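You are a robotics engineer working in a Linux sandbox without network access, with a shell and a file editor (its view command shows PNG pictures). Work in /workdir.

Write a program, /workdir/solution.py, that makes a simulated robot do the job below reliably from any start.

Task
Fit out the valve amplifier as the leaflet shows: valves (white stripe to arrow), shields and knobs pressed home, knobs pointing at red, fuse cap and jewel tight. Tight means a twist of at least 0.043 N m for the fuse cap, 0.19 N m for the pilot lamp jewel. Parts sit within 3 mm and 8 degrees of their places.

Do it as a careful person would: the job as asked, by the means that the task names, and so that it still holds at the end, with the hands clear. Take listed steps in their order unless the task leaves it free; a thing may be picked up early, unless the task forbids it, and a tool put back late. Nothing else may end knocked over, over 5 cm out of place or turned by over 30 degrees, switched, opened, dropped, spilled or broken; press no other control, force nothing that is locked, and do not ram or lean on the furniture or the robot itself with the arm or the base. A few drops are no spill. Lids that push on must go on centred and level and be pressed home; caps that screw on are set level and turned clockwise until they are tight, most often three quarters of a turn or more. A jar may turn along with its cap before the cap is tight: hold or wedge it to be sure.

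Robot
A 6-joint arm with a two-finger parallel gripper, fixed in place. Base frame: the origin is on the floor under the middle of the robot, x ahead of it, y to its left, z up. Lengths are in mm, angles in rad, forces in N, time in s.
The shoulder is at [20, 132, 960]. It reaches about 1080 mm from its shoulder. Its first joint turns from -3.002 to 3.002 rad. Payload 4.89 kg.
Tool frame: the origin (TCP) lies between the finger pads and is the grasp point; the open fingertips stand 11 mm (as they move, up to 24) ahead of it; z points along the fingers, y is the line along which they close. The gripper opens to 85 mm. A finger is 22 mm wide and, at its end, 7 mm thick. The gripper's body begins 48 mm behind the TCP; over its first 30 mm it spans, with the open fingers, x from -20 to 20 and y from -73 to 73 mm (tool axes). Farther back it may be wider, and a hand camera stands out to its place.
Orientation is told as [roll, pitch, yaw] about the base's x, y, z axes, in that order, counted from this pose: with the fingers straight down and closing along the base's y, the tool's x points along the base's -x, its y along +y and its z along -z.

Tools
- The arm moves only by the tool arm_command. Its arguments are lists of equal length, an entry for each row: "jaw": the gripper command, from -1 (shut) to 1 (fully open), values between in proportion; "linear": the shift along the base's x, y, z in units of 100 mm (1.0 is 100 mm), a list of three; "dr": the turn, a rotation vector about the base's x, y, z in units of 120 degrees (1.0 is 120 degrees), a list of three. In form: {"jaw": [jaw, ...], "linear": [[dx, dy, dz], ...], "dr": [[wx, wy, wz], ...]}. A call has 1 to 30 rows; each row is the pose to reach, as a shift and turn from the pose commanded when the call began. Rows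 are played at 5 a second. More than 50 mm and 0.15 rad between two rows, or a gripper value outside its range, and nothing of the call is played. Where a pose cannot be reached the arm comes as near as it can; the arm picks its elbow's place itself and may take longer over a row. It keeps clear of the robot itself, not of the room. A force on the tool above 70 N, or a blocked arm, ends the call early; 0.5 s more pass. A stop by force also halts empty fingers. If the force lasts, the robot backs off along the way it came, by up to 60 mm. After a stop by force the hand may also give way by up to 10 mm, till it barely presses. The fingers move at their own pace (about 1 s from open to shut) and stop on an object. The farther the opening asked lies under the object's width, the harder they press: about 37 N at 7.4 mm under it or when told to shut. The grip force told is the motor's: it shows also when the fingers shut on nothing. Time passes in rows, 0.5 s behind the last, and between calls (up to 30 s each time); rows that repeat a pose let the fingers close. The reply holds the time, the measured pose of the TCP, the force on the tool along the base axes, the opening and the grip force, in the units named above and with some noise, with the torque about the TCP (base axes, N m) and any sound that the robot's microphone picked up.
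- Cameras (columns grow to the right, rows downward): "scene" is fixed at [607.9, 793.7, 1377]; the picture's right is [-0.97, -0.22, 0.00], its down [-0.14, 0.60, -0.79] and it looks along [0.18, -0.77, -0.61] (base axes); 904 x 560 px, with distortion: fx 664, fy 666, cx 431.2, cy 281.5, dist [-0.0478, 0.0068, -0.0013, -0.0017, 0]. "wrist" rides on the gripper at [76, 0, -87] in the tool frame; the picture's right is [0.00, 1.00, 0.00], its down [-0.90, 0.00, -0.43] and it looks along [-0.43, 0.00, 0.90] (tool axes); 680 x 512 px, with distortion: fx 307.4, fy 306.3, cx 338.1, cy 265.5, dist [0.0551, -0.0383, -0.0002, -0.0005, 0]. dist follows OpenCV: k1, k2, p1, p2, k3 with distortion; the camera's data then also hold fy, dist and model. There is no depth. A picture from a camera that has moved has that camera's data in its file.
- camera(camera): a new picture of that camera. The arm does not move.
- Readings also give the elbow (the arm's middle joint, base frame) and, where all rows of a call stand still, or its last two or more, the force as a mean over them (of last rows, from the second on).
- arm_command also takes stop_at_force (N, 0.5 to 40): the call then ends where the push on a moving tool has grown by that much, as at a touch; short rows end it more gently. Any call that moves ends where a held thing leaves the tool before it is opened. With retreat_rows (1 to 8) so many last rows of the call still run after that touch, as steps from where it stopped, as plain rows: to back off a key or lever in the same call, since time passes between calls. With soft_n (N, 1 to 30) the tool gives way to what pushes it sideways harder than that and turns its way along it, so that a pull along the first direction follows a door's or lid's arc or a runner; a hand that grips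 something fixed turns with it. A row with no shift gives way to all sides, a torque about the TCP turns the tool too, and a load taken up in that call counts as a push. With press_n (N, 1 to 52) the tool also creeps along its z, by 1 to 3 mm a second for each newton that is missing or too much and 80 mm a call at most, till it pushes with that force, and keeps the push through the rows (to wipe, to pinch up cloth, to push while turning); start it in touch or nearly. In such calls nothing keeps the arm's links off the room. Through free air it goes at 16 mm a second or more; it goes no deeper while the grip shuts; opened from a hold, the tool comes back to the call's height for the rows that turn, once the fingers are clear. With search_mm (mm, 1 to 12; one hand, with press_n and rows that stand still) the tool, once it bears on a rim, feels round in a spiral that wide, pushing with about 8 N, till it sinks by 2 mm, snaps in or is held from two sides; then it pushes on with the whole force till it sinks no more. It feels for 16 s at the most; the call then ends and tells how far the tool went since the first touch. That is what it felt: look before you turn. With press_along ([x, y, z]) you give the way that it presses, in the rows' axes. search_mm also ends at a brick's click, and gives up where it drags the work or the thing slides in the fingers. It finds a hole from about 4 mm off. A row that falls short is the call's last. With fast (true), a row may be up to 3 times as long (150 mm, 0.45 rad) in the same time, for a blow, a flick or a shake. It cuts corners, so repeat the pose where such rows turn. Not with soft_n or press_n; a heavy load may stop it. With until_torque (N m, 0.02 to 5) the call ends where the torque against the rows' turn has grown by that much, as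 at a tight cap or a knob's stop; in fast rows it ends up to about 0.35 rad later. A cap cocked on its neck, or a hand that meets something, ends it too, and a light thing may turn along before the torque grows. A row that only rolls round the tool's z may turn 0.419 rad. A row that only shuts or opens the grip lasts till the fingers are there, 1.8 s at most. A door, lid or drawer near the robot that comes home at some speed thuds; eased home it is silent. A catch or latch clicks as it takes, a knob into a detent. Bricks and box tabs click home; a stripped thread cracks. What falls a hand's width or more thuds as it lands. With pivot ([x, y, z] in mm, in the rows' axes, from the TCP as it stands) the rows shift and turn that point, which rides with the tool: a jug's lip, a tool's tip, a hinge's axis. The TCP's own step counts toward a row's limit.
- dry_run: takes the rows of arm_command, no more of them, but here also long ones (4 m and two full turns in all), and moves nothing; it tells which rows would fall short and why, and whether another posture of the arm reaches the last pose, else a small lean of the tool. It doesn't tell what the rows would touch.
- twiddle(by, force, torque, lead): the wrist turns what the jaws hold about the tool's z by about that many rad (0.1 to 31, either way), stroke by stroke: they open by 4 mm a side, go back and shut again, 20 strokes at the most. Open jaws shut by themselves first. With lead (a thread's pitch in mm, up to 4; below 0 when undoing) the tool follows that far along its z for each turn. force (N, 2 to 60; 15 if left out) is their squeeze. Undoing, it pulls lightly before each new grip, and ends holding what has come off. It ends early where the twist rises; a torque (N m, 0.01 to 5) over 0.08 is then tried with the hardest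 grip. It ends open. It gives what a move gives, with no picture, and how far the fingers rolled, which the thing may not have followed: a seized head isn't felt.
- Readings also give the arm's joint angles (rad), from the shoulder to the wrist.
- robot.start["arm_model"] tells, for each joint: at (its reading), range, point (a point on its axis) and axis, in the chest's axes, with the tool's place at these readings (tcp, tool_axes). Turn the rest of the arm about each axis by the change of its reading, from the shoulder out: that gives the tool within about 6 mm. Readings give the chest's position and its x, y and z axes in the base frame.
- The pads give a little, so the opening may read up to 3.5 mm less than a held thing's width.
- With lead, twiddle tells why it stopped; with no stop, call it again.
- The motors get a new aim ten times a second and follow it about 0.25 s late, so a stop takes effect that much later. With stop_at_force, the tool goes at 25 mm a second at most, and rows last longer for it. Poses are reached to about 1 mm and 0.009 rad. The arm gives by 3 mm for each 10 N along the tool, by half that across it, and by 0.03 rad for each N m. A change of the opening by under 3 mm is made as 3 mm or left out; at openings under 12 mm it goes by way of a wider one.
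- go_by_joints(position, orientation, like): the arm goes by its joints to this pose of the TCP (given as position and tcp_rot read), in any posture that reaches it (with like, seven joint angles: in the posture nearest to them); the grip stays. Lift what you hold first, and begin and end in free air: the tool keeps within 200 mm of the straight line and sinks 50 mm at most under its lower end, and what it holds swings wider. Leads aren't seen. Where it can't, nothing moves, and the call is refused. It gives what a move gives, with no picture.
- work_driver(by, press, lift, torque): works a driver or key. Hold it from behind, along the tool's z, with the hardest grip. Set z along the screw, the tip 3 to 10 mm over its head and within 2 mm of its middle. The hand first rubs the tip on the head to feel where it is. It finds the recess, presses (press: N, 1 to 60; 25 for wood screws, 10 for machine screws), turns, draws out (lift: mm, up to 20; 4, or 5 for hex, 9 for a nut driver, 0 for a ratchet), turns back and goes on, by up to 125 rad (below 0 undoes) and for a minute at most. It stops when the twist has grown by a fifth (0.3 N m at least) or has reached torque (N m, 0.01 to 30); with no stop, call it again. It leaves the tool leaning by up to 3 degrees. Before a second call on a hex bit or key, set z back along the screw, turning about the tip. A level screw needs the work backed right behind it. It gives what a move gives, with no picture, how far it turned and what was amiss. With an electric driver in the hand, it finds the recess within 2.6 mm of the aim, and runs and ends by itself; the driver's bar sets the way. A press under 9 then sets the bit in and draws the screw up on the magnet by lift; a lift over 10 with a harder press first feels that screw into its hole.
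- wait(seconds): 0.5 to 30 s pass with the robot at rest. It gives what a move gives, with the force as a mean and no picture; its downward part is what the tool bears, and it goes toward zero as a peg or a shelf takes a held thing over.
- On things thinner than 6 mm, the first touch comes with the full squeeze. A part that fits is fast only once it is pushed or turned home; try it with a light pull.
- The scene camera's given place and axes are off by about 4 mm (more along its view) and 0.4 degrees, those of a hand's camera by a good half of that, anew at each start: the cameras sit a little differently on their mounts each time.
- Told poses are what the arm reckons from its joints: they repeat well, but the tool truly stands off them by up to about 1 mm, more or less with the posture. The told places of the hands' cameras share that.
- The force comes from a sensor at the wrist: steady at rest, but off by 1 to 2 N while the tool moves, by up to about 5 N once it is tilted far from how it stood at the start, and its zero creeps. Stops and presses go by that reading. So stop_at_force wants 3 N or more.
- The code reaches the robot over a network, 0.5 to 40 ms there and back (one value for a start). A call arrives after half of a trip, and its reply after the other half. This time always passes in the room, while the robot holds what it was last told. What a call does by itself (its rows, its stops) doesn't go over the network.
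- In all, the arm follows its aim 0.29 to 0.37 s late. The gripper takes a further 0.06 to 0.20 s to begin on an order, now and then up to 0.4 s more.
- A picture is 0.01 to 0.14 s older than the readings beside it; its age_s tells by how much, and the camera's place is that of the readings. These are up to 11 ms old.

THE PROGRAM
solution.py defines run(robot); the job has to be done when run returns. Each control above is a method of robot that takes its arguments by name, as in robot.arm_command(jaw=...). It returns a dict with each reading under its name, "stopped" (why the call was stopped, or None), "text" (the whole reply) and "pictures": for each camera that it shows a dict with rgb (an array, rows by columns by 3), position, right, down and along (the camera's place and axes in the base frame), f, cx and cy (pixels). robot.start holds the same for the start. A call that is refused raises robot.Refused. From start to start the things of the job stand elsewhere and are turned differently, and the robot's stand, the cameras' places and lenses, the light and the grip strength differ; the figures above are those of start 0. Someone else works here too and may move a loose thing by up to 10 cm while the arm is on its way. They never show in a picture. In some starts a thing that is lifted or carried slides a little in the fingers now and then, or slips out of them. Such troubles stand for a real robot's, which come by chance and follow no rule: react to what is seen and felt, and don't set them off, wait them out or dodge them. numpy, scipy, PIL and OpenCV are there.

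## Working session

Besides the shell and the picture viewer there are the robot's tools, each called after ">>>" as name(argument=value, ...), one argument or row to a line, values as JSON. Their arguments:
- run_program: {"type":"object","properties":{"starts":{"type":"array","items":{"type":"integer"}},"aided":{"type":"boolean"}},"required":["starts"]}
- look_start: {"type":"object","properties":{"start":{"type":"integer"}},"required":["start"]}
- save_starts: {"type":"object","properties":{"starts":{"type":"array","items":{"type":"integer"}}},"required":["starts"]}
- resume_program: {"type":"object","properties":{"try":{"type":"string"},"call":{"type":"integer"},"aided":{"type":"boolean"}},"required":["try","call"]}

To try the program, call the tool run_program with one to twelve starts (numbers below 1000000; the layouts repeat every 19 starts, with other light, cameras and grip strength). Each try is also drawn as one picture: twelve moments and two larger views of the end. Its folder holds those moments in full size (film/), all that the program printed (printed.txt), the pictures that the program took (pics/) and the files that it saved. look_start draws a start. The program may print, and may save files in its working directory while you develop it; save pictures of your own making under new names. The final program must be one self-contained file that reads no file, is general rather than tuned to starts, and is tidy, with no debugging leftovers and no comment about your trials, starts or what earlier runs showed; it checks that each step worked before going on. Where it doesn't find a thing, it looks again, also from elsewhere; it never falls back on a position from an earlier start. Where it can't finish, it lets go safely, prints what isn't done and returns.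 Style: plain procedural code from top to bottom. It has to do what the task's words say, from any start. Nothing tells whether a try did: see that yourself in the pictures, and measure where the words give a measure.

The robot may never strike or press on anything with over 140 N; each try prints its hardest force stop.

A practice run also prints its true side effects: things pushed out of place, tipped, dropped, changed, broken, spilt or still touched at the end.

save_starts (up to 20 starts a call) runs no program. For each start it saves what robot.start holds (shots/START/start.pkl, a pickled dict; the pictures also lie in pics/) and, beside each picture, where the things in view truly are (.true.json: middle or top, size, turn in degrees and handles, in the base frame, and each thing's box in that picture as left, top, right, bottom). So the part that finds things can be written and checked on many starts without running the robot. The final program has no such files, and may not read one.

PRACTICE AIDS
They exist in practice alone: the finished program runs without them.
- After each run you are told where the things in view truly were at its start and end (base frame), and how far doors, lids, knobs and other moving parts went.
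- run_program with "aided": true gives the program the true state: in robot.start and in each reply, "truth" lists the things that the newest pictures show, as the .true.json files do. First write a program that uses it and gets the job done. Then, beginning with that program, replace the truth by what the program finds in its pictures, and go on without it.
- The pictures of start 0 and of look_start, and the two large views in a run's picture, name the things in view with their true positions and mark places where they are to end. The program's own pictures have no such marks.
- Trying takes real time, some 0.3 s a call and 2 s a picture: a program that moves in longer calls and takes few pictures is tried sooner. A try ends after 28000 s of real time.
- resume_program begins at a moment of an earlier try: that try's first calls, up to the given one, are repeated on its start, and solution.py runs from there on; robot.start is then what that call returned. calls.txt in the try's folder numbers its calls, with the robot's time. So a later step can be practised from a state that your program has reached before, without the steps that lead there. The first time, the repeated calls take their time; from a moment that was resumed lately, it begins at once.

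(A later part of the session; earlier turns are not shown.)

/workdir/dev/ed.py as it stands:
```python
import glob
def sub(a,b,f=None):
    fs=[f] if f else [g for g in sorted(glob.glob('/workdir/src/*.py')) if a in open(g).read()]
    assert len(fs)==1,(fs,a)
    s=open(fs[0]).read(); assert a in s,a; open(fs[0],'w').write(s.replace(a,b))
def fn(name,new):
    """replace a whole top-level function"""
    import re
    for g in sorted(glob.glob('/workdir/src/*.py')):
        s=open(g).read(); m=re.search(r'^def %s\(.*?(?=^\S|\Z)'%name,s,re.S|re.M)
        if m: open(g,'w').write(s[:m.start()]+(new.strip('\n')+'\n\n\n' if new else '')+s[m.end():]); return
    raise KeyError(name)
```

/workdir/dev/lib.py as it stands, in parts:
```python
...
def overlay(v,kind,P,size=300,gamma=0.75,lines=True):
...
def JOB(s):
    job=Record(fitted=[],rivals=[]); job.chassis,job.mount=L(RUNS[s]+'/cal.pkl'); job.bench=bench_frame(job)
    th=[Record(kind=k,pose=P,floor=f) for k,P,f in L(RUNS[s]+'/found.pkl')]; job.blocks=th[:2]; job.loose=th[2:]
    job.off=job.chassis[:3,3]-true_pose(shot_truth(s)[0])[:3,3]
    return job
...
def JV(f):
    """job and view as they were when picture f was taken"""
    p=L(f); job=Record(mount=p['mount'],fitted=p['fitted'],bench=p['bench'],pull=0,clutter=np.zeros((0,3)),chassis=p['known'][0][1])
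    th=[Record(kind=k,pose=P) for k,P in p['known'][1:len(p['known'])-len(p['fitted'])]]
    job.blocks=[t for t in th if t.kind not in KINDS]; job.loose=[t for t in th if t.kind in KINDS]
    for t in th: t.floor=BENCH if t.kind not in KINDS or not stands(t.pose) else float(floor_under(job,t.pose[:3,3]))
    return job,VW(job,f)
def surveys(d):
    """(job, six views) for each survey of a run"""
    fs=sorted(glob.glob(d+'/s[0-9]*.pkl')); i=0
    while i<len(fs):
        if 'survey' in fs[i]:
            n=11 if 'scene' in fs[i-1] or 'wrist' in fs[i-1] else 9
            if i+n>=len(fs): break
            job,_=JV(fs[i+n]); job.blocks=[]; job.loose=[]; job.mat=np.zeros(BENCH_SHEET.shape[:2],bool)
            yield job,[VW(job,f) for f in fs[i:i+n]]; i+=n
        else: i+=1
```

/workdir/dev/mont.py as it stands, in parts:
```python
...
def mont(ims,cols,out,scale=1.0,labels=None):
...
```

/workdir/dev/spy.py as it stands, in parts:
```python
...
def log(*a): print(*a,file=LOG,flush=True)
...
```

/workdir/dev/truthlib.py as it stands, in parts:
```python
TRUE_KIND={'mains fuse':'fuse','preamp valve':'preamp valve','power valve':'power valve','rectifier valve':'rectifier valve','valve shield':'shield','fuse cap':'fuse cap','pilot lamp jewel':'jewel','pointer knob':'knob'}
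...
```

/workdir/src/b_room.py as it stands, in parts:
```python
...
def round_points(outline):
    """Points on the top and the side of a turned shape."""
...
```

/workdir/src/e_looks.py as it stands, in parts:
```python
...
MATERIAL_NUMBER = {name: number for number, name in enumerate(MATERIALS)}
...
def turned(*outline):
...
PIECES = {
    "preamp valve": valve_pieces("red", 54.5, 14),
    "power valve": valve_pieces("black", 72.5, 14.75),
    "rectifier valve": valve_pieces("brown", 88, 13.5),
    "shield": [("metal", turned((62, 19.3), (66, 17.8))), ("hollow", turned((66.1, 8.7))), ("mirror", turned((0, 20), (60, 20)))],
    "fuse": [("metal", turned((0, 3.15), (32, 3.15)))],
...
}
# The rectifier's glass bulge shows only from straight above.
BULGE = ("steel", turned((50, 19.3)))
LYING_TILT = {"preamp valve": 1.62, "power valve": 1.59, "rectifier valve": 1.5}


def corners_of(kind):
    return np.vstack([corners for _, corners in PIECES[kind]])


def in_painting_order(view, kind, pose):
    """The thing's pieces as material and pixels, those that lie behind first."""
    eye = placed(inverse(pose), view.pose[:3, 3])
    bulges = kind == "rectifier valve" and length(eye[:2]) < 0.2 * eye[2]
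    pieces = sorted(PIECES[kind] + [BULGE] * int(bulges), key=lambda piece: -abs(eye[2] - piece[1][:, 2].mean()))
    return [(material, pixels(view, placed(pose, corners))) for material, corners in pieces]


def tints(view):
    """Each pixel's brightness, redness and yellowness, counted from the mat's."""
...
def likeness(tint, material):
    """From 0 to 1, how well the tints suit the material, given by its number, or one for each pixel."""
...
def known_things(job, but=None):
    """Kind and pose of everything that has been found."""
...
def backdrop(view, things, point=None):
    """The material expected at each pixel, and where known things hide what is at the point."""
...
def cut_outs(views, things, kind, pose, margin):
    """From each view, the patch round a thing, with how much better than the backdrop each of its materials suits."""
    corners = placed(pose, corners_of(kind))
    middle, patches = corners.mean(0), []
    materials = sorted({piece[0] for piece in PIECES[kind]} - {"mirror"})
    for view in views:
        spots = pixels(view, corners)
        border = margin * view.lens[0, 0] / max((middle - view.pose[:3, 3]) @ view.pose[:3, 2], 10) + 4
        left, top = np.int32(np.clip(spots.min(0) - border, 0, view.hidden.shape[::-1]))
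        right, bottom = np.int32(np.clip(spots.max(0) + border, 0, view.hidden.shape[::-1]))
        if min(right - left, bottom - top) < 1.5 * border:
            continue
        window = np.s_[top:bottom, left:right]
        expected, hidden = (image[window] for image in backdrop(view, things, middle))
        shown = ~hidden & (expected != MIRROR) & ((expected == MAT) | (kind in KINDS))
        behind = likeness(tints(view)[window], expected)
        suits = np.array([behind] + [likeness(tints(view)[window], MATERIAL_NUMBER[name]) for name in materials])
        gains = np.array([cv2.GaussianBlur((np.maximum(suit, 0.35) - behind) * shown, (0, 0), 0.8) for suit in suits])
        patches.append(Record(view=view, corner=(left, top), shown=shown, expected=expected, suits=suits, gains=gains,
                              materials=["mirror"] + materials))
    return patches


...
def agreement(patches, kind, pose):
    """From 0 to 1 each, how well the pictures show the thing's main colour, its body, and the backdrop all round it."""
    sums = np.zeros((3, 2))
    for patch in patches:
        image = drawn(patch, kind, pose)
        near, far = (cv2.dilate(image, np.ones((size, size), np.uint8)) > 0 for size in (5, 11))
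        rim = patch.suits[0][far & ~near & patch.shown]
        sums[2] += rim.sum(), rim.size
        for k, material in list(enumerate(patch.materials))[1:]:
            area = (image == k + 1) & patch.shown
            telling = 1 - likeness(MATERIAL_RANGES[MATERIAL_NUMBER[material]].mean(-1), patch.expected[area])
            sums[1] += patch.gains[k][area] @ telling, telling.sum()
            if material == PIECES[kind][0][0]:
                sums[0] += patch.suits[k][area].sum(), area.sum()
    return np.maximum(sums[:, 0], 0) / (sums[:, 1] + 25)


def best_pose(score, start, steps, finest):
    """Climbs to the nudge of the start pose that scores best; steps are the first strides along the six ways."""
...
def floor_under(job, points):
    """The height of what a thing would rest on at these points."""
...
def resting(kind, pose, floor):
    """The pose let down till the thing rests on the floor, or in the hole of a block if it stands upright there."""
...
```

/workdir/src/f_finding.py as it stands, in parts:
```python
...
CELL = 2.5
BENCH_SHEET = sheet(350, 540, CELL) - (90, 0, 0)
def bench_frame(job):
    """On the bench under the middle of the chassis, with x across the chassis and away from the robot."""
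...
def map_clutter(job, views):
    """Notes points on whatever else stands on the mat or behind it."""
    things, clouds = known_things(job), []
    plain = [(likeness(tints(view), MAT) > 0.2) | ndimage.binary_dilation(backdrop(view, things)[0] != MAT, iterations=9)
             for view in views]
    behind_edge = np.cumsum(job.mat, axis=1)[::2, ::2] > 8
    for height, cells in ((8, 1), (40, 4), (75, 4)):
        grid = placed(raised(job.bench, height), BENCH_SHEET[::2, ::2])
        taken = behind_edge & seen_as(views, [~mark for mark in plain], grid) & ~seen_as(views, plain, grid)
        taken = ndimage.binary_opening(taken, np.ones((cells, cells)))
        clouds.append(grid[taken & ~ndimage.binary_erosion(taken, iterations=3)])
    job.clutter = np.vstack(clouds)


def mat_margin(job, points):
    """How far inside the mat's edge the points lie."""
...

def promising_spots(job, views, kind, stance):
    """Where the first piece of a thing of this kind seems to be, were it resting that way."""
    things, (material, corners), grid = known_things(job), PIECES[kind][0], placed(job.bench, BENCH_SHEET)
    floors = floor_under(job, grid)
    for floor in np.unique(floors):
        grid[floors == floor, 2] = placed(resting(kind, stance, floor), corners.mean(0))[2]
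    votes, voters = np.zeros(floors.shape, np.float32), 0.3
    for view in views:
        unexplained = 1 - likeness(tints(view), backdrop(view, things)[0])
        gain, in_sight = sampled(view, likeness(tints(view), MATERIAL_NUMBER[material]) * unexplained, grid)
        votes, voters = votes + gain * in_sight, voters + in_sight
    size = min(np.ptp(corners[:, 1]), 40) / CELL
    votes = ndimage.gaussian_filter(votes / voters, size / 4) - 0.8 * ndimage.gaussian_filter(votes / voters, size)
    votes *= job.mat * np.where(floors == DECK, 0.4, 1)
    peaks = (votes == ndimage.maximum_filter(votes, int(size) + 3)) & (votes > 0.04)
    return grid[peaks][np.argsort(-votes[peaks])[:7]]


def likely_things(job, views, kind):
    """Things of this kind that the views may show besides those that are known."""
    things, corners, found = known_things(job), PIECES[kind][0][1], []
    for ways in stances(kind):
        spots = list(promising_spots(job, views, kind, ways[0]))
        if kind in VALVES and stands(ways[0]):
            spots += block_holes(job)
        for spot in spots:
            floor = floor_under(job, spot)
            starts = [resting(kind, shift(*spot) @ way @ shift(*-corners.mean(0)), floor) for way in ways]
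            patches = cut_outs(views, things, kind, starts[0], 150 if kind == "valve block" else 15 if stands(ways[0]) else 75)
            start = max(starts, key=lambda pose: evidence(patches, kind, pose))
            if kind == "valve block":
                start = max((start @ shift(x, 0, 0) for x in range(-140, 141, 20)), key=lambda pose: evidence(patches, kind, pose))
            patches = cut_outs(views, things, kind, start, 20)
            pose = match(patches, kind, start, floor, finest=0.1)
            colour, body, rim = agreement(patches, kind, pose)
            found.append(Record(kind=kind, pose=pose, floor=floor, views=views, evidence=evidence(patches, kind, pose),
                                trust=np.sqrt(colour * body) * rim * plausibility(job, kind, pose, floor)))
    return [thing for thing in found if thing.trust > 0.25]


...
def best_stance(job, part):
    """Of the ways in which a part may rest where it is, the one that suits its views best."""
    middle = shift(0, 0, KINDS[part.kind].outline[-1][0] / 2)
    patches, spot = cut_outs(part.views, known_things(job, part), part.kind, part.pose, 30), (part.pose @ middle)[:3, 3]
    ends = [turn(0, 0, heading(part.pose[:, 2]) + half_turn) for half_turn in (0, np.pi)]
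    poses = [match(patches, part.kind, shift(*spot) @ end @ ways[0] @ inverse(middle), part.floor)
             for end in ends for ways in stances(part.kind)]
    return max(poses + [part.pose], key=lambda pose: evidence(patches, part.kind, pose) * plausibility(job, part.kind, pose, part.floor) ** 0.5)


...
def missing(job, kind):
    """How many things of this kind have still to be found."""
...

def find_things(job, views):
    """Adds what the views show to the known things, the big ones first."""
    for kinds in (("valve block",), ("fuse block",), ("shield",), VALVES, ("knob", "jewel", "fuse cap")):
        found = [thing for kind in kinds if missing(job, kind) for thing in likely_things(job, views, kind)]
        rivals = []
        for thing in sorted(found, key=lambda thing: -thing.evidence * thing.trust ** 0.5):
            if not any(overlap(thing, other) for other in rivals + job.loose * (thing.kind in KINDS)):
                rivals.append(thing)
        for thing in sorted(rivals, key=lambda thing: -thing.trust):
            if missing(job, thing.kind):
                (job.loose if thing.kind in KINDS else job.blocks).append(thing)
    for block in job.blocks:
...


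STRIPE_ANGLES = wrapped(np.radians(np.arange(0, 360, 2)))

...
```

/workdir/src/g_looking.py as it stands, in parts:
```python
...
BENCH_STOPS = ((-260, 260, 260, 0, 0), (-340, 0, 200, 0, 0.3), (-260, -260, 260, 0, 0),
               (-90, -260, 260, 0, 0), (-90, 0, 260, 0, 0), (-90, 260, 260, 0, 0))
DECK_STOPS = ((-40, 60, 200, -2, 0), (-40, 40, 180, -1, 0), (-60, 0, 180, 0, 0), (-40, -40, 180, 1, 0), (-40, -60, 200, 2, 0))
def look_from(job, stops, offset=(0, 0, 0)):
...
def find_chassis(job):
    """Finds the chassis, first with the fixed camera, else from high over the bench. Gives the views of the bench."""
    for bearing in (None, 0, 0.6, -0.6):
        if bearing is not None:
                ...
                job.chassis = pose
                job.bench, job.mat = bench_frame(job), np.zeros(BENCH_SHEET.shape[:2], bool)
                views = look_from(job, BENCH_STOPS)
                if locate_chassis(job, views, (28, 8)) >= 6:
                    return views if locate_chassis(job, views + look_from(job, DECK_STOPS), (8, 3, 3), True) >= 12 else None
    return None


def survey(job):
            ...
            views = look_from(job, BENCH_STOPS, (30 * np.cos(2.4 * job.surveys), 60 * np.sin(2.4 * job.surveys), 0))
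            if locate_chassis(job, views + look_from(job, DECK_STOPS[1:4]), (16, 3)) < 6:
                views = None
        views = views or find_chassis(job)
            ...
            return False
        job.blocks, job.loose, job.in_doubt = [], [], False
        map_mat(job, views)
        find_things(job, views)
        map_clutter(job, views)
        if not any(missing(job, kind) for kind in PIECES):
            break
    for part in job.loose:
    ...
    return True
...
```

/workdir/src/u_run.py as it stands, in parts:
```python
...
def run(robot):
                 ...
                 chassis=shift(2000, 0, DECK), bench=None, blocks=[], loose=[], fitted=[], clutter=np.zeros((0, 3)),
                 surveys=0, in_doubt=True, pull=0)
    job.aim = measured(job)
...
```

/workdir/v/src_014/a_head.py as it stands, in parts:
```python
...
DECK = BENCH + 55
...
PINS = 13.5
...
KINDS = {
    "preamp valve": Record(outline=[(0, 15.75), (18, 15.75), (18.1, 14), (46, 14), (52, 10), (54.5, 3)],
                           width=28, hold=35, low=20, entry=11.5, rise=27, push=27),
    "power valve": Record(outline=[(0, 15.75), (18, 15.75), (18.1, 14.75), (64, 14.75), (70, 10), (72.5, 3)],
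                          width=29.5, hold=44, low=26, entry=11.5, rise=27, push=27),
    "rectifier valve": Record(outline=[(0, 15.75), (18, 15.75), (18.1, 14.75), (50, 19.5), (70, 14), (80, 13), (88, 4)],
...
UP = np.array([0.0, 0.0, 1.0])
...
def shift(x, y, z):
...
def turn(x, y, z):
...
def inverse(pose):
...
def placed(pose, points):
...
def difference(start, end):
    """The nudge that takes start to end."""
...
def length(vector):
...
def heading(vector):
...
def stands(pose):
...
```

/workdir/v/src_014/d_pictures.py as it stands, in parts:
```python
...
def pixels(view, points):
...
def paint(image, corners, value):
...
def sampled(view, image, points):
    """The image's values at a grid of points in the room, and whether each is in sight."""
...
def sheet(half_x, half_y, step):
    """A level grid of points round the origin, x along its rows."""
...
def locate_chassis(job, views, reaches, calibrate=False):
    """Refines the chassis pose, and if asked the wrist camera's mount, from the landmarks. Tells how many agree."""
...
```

View /workdir/v/a.png

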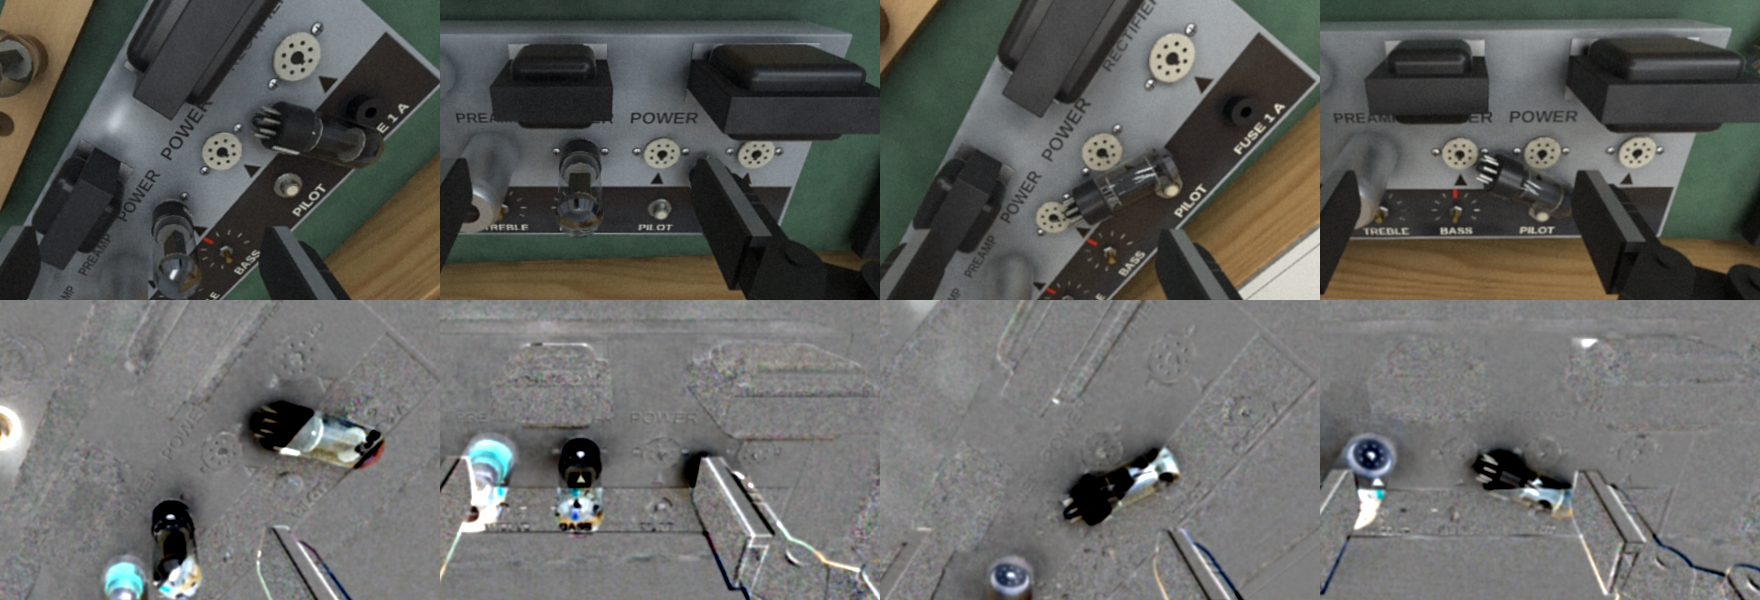

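```bash
cd /workdir/dev && export OMP_NUM_THREADS=1 && cp -r ../src ../v/src_020 && cat > e6.py <<'E'
from ed import *
sub('''# The rectifier's glass bulge shows only from straight above.
BULGE = ("steel", turned((50, 19.3)))
LYING_TILT = {"preamp valve": 1.62, "power valve": 1.59, "rectifier valve": 1.5}
''','''# The rectifier's glass bulge shows only from straight above.
BULGE = ("steel", turned((50, 19.3)))
# The parts that look different when they lie, and the tilt at which each part lies.
LYING_PIECES = {
    "shield": [("steel", turned((0, 20), (60, 20), (66, 17.8))), ("hollow", turned((66.1, 17.8)))],
    "fuse": [("steel", turned((0, 3.15), (32, 3.15)))],
    "jewel": [("red", turned((9.5, 8.7), (12.5, 7.9), (15.3, 5.4), (17, 1))), ("steel", turned((0, 10), (9.5, 10))),
              ("red", turned((-0.1, 6)))],
    "fuse cap": [("black", turned((0, 9.5), (16, 9.5)))],
}
LYING_TILT = {"preamp valve": 1.62, "power valve": 1.59, "rectifier valve": 1.5, "shield": 1.57, "fuse": 1.57,
              "jewel": 2.16, "fuse cap": 1.57, "knob": 1.92}


def pieces_of(kind, pose):
    return PIECES[kind] if stands(pose) else LYING_PIECES.get(kind, PIECES[kind])
''')
sub('sorted(PIECES[kind] + [BULGE]','sorted(pieces_of(kind, pose) + [BULGE]')
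sub('{piece[0] for piece in PIECES[kind]}','{piece[0] for piece in PIECES[kind] + LYING_PIECES.get(kind, [])}')
sub('if material == PIECES[kind][0][0]:','if material == pieces_of(kind, pose)[0][0]:')
fn('stances','''
def stances(kind, fallen):
    """The ways in which a thing of this kind may rest: lists of turns that differ only in heading."""
    headings = [turn(0, 0, yaw) for yaw in np.radians(np.arange(0, 360, 20))]
    ways = [headings[:9], headings[9:]] if kind == "knob" else [headings[:1] if kind in KINDS else headings[:9]]
    tilts = [LYING_TILT[kind]] + [1.0, 0.55] * (kind in VALVES + ("shield",)) if fallen else []
    return ways + [[way @ turn(0, tilt, 0) @ turn(0, 0, side) for way in headings]
                   for tilt in tilts for side in (0, np.pi)[:len(ways)]]
''')
fn('promising_spots','''
def promising_spots(job, views, kind, stance):
    """Where, off the deck, the first piece of a thing of this kind seems to be, were it resting that way."""
    things, (material, corners), grid = known_things(job), pieces_of(kind, stance)[0], placed(job.bench, BENCH_SHEET)
    floors = floor_under(job, grid)
    for floor in np.unique(floors):
        grid[floors == floor, 2] = placed(resting(kind, stance, floor), corners.mean(0))[2]
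    votes, voters = np.zeros(floors.shape, np.float32), 0.3
    for view in views:
        unexplained = 1 - likeness(tints(view), backdrop(view, things)[0])
        gain, in_sight = sampled(view, likeness(tints(view), MATERIAL_NUMBER[material]) * unexplained, grid)
        votes, voters = votes + gain * in_sight, voters + in_sight
    size = min(np.ptp(corners[:, 1]), 40) / CELL
    votes = ndimage.gaussian_filter(votes / voters, size / 4) - 0.8 * ndimage.gaussian_filter(votes / voters, size)
    votes *= job.mat & (floors != DECK)
    peaks = (votes == ndimage.maximum_filter(votes, int(size) + 3)) & (votes > 0.04) & ~job.scenery
    return grid[peaks][np.argsort(-votes[peaks])[:7]]
''')
sub('''    things, corners, found = known_things(job), PIECES[kind][0][1], []
    for ways in stances(kind):
        spots = list(promising_spots(job, views, kind, ways[0]))
''','''    things, found = known_things(job), []
    for ways in stances(kind, kind in VALVES or kind in job.lost):
        corners, spots = pieces_of(kind, ways[0])[0][1], list(promising_spots(job, views, kind, ways[0]))
''')
sub('stances(part.kind)]','stances(part.kind, True)]')
sub('''    """Notes points on whatever else stands on the mat or behind it."""''','''    """Notes points on whatever else stands on the mat or behind it. Once all the parts are found, that is scenery."""''')
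sub('''        clouds.append(grid[taken & ~ndimage.binary_erosion(taken, iterations=3)])
''','''        clouds.append(grid[taken & ~ndimage.binary_erosion(taken, iterations=3)])
        if not job.scenery.any() and all_found(job):
            job.scenery[::2, ::2] = taken
            job.scenery = ndimage.binary_dilation(job.scenery, iterations=4)
''')
sub('''def find_things(job, views):''','''def all_found(job):
    return not any(missing(job, kind) for kind in PIECES)


def find_things(job, views):''')
sub('''        if not any(missing(job, kind) for kind in PIECES):
            break''','''        if all_found(job):
            break
        job.lost += [kind for kind in KINDS if missing(job, kind)]''')
sub('''("knob", "jewel", "fuse cap")):
        found''','''("knob", "jewel", "fuse cap"), {"fuse"} & set(job.lost)):
        found''')
sub('''                job.bench, job.mat = bench_frame(job), np.zeros(BENCH_SHEET.shape[:2], bool)
                views = look_from(job, BENCH_STOPS)
                if locate_chassis(job, views, (28, 8)) >= 6:
                    return views if locate_chassis(job, views + look_from(job, DECK_STOPS), (8, 3, 3), True) >= 12 else None
''','''                job.bench, (job.mat, job.scenery) = bench_frame(job), np.zeros((2, *BENCH_SHEET.shape[:2]), bool)
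                views = look_from(job, BENCH_STOPS)
                if locate_chassis(job, views, (28, 8)) >= 6:
                    views += look_from(job, DECK_STOPS)
                    return views if locate_chassis(job, views, (8, 3, 3), True) >= 12 else None
''')
sub('Gives the views of the bench.','Gives the views from all stops.')
sub('''            if locate_chassis(job, views + look_from(job, DECK_STOPS[1:4]), (16, 3)) < 6:
''','''            views += look_from(job, DECK_STOPS)
            if locate_chassis(job, views, (16, 3)) < 6:
''')
sub('''        job.blocks, job.loose, job.in_doubt = [], [], False
''','''        job.blocks, job.loose, job.in_doubt = [], [], False
        views, deck_views = views[:len(BENCH_STOPS)], views[len(BENCH_STOPS):]
        search_deck(job, deck_views)
''')
sub('''STRIPE_ANGLES = wrapped''','''def changed(job, old, new):
    """The new view with, at each pixel from 0 to 1, how clearly the deck differs from the old one, taken from the same place."""
    warp = new.matrix @ job.chassis[:, [0, 1, 3]] @ inverse(old.matrix @ job.clear_deck.chassis[:, [0, 1, 3]])
    earlier = cv2.warpPerspective(old.rgb, warp, old.hidden.shape[::-1], borderMode=cv2.BORDER_REPLICATE)
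    ratio = np.log((cv2.GaussianBlur(new.rgb, (0, 0), 1.2) + 10) / (cv2.GaussianBlur(earlier, (0, 0), 1.2) + 10))
    change = np.clip(np.abs(ratio - np.median(ratio[~new.hidden], axis=0)).max(-1) * 5 - 0.8, 0, 1)
    hidden = np.uint8(new.hidden)
    for kind, place in job.fitted[job.clear_deck.fitted:]:
        paint(hidden, pixels(new, placed(job.chassis, round_points(KINDS[kind].outline) + place)), 1)
    return Record(pose=new.pose, matrix=new.matrix, hidden=ndimage.binary_dilation(hidden, iterations=4),
                  change=cv2.GaussianBlur(ndimage.grey_closing(ndimage.grey_opening(change, 3), 5), (0, 0), 1.5))


def search_deck(job, views):
    """Adds the part that was lost last to the loose ones if it lies on the deck; else keeps the views to compare later ones with."""
    if job.lost and job.clear_deck and length(difference(job.clear_deck.chassis, job.chassis)[:3]) < 5:
        kind, changes = job.lost[-1], [changed(job, *pair) for pair in zip(job.clear_deck.views, views)]
        skin = round_points([(-PINS, 9), (-0.1, 9)] * (kind in VALVES) + KINDS[kind].outline)
        middle = skin.mean(0)

        def share(points):
            values, in_sight = np.swapaxes([sampled(view, view.change, points) for view in changes], 0, 1)
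            return (values * in_sight).sum(0) / (in_sight.sum(0) + 0.3)

        def cover(centred):
            points = placed(centred, 0.9 * (skin - middle))
            return (share(points[None]) * (points[:, 2] > DECK)).mean()

        poses = []
        for ways in stances(kind, kind in VALVES + ("shield", "fuse")):
            grid = placed(job.chassis, sheet(190, 105, CELL)) + UP * placed(resting(kind, ways[0], 0), middle)[2]
            spot = grid.reshape(-1, 3)[np.argmax(ndimage.gaussian_filter(share(grid), skin[:, 0].max() / 2 / CELL))]
            tip = 0 if stands(ways[0]) else 0.15
            poses.append(best_pose(cover, max((shift(*spot) @ way for way in ways), key=cover), (5, 5, 5, tip, tip, 0.15), 0.05))
        best = max(poses, key=cover)
        job.debug = cover(best), best @ shift(*-middle)
        if cover(best) > 0.5:
            job.loose.append(Record(kind=kind, pose=best @ shift(*-middle), floor=DECK, views=views))
            return
    job.clear_deck = Record(views=views, chassis=job.chassis, fitted=len(job.fitted))


STRIPE_ANGLES = wrapped''')
sub('surveys=0, in_doubt=True, pull=0)','clear_deck=None, lost=[], surveys=0, in_doubt=True, pull=0)')
E
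python e6.py; python - <<'E'
s=open('lib.py').read()
s=s.replace("pull=0,clutter","pull=0,lost=[],clear_deck=None,scenery=np.zeros(BENCH_SHEET.shape[:2],bool),clutter")
s=s.replace("job=Record(fitted=[],rivals=[])","job=Record(fitted=[],lost=[],scenery=np.zeros(BENCH_SHEET.shape[:2],bool))")
s=s.replace("n=11 if 'scene' in fs[i-1]","n=11 if int(d.split('/')[-1][:3])>21 or 'scene' in fs[i-1]")
open('lib.py','w').write(s)
E
cat > t33.py <<'E'
from lib import *
ims=[];lab=[]
for d,i,j,kinds in (('020_start38',1,2,['power valve']),('020_start38',0,2,['power valve']),('014_start33',1,2,['power valve']),('014_start37',0,-1,['power valve']),('020_start38',0,1,KINDS),('020_start56',0,1,KINDS),('020_start45',1,2,KINDS),('020_start43',0,1,['jewel'])):
    S=list(surveys('../runs/'+d)); D=lambda V:V[7:10] if len(V)==11 else V[6:]
    for k in kinds:
        job=S[j][0]; job.loose=[]; job.lost=[k]; job.clear_deck=Record(views=D(S[i][1]),chassis=S[i][0].chassis,fitted=len(S[i][0].fitted)); t0=time.time(); V=D(S[j][1]); search_deck(job,V)
        c,P=job.debug; print(d[-2:],k[:6],'%.2f'%c,end='; ')
        if len(kinds)==1:
            print(placed(P,(0,0,29.5 if k in VALVES else 8.5)),P[:3,2],[(t['centre'],t['tilt']) for t in V[0].truth if TRUE_KIND.get(t['name'])==k],time.time()-t0); ims+=[overlay(v,k,P,200) for v in V[:2]]
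mont(ims,10,'../v/a.png')
E
python t33.py
```

```text
38 power  0.71; [859.3  297.92 833.09] [-0.45  0.09  0.89] [([857.0, 197.0, 830.0], 0), ([900.0, 304.0, 812.0], 91)] 0.32504892349243164
38 power  0.70; [859.32 297.24 832.49] [-0.48  0.14  0.87] [([857.0, 197.0, 830.0], 0), ([900.0, 304.0, 812.0], 91)] 0.3340473175048828
33 power  0.76; [881.12 334.94 810.45] [0.33 0.94 0.06] [([764.0, 546.0, 755.0], 91), ([885.0, 336.0, 811.0], 91)] 0.3488485813140869
37 power  0.82; [888.96  44.42 811.96] [-0.98 -0.16  0.11] [([888.0, 12.0, 830.0], 0), ([887.0, 46.0, 811.0], 91)] 0.34807443618774414
38 preamp 0.28; 38 power  0.24; 38 rectif 0.16; 38 shield 0.11; 38 fuse 0.51; 38 jewel 0.34; 38 fuse c 0.31; 38 knob 0.25; 56 preamp 0.68; 56 power  0.60; 56 rectif 0.50; 56 shield 0.41; 56 fuse 0.88; 56 jewel 0.86; 56 fuse c 0.85; 56 knob 0.80; 45 preamp 0.83; 45 power  0.84; 45 rectif 0.81; 45 shield 0.76; 45 fuse 0.91; 45 jewel 0.82; 45 fuse c 0.80; 45 knob 0.68; 43 jewel 0.78; [ 840.81 -171.13  803.19] [0. 0. 1.] [([913.0, -83.0, 806.0], 0)] 0.1781618595123291
```

```bash
cd /workdir && ls -la . src dev v | head -150 && wc -l src/*.py
```

```text
.:
total 116
drwxr-xr-x  9 agent agent  4096 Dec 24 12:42 .
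drwxr-xr-x 22 root  root   4096 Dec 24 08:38 ..
drwxr-xr-x  2 agent agent  4096 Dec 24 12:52 dev
drwxr-xr-x  2 agent agent  4096 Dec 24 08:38 pics
drwxr-xr-x 66 agent agent  4096 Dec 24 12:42 runs
drwxr-xr-x 22 agent agent  4096 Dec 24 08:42 shots
-rw-r--r--  1 agent agent 78263 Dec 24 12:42 solution.py
drwxr-xr-x  2 agent agent  4096 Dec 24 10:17 src
drwxr-xr-x  3 agent agent  4096 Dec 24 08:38 start0
drwxr-xr-x  4 agent agent  4096 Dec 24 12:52 v

dev:
total 292
drwxr-xr-x 2 agent agent 4096 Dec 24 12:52 .
drwxr-xr-x 9 agent agent 4096 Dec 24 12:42 ..
-rw-r--r-- 1 agent agent  332 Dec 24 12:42 b1.py
-rw-r--r-- 1 agent agent 2153 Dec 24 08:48 ba0.py
-rw-r--r-- 1 agent agent 4649 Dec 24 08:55 base.py
-rw-r--r-- 1 agent agent  216 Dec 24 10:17 build.sh
-rw-r--r-- 1 agent agent  176 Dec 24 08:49 c4.npy
-rw-r--r-- 1 agent agent 2045 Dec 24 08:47 cam.py
-rw-r--r-- 1 agent agent 4742 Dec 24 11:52 e1.py
-rw-r--r-- 1 agent agent 6723 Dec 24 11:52 e2.py
-rw-r--r-- 1 agent agent  390 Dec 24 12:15 e3.py
-rw-r--r-- 1 agent agent  990 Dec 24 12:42 e4.py
-rw-r--r-- 1 agent agent 1828 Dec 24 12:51 e5.py
-rw-r--r-- 1 agent agent 8768 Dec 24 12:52 e6.py
-rw-r--r-- 1 agent agent  585 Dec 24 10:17 ed.py
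-rw-r--r-- 1 agent agent  239 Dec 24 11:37 f.sh
-rw-r--r-- 1 agent agent 1289 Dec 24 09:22 hand.py
-rw-r--r-- 1 agent agent  224 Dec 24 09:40 lg.sh
-rw-r--r-- 1 agent agent 2951 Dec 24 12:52 lib.py
-rw-r--r-- 1 agent agent  312 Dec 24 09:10 log.sh
-rw-r--r-- 1 agent agent  898 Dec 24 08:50 m1.py
-rw-r--r-- 1 agent agent 1423 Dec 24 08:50 m2.py
-rw-r--r-- 1 agent agent 1194 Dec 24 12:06 mk.py
-rw-r--r-- 1 agent agent  952 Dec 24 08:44 mont.py
-rw-r--r-- 1 agent agent  799 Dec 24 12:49 plan.py
-rw-r--r-- 1 agent agent  723 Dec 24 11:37 sh.py
-rw-r--r-- 1 agent agent 4610 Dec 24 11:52 spy.py
-rw-r--r-- 1 agent agent 4670 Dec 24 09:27 stub.py
-rw-r--r-- 1 agent agent  171 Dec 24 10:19 t1.py
-rw-r--r-- 1 agent agent  911 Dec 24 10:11 t10.py
-rw-r--r-- 1 agent agent 2159 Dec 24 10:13 t11.py
-rw-r--r-- 1 agent agent  362 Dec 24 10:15 t12.py
-rw-r--r-- 1 agent agent 1125 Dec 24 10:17 t13.py
-rw-r--r-- 1 agent agent  700 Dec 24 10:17 t14.py
-rw-r--r-- 1 agent agent  934 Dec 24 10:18 t15.py
-rw-r--r-- 1 agent agent  468 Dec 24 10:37 t16.py
-rw-r--r-- 1 agent agent 1322 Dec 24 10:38 t17.py
-rw-r--r-- 1 agent agent 1444 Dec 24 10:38 t18.py
-rw-r--r-- 1 agent agent  683 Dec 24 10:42 t19.py
-rw-r--r-- 1 agent agent 1046 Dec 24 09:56 t2.py
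-rw-r--r-- 1 agent agent 1084 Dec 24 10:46 t20.py
-rw-r--r-- 1 agent agent  230 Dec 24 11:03 t21.py
-rw-r--r-- 1 agent agent 1463 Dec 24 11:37 t22.py
-rw-r--r-- 1 agent agent 1091 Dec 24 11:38 t23.py
-rw-r--r-- 1 agent agent  841 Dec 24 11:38 t24.py
-rw-r--r-- 1 agent agent 1310 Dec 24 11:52 t25.py
-rw-r--r-- 1 agent agent 1346 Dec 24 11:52 t26.py
-rw-r--r-- 1 agent agent  808 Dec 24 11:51 t27.py
-rw-r--r-- 1 agent agent  475 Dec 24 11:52 t28.py
-rw-r--r-- 1 agent agent 1124 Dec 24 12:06 t29.py
-rw-r--r-- 1 agent agent  298 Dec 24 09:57 t3.py
-rw-r--r-- 1 agent agent  717 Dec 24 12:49 t30.py
-rw-r--r-- 1 agent agent  694 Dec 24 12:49 t31.py
-rw-r--r-- 1 agent agent  812 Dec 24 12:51 t32.py
-rw-r--r-- 1 agent agent  915 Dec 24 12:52 t33.py
-rw-r--r-- 1 agent agent  512 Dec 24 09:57 t4.py
-rw-r--r-- 1 agent agent 1307 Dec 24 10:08 t5.py
-rw-r--r-- 1 agent agent 1439 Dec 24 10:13 t6.py
-rw-r--r-- 1 agent agent  935 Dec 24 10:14 t7.py
-rw-r--r-- 1 agent agent  146 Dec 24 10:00 t8.py
-rw-r--r-- 1 agent agent 2040 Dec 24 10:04 t9.py
-rw-r--r-- 1 agent agent 2261 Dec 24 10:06 t9b.py
-rw-r--r-- 1 agent agent 1582 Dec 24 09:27 truthlib.py
-rw-r--r-- 1 agent agent 2387 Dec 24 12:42 x.py
-rw-r--r-- 1 agent agent 2011 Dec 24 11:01 x1.py
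-rw-r--r-- 1 agent agent 1868 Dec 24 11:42 x2.py

src:
total 108
drwxr-xr-x 2 agent agent  4096 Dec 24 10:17 .
drwxr-xr-x 9 agent agent  4096 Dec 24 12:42 ..
-rw-r--r-- 1 agent agent  4869 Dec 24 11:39 a_head.py
-rw-r--r-- 1 agent agent  8506 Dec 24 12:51 b_room.py
-rw-r--r-- 1 agent agent  4228 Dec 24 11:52 c_motion.py
-rw-r--r-- 1 agent agent  7763 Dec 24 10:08 d_pictures.py
-rw-r--r-- 1 agent agent 13127 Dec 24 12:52 e_looks.py
-rw-r--r-- 1 agent agent 12303 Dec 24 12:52 f_finding.py
-rw-r--r-- 1 agent agent  6553 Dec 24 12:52 g_looking.py
-rw-r--r-- 1 agent agent 11292 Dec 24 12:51 s_skills.py
-rw-r--r-- 1 agent agent  4761 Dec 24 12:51 t_chassis.py
-rw-r--r-- 1 agent agent  1221 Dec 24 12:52 u_run.py

v:
total 23540
drwxr-xr-x 4 agent agent    4096 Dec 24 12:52 .
drwxr-xr-x 9 agent agent    4096 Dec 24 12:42 ..
-rw-r--r-- 1 agent agent  628315 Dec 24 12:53 a.png
-rw-r--r-- 1 agent agent 4877428 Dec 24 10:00 b.png
-rw-r--r-- 1 agent agent 3268012 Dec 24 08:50 c.png
-rw-r--r-- 1 agent agent 3017381 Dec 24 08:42 g0.png
-rw-r--r-- 1 agent agent 3163877 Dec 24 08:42 g1.png
-rw-r--r-- 1 agent agent 3191151 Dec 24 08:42 g2.png
-rw-r--r-- 1 agent agent 3084171 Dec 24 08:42 g3.png
-rw-r--r-- 1 agent agent 2843071 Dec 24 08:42 g4.png
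drwxr-xr-x 2 agent agent    4096 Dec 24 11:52 src_014
drwxr-xr-x 2 agent agent    4096 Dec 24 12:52 src_020
  136 src/a_head.py
  165 src/b_room.py
   91 src/c_motion.py
  148 src/d_pictures.py
  245 src/e_looks.py
  214 src/f_finding.py
  134 src/g_looking.py
  244 src/s_skills.py
   90 src/t_chassis.py
   26 src/u_run.py
 1493 total
```

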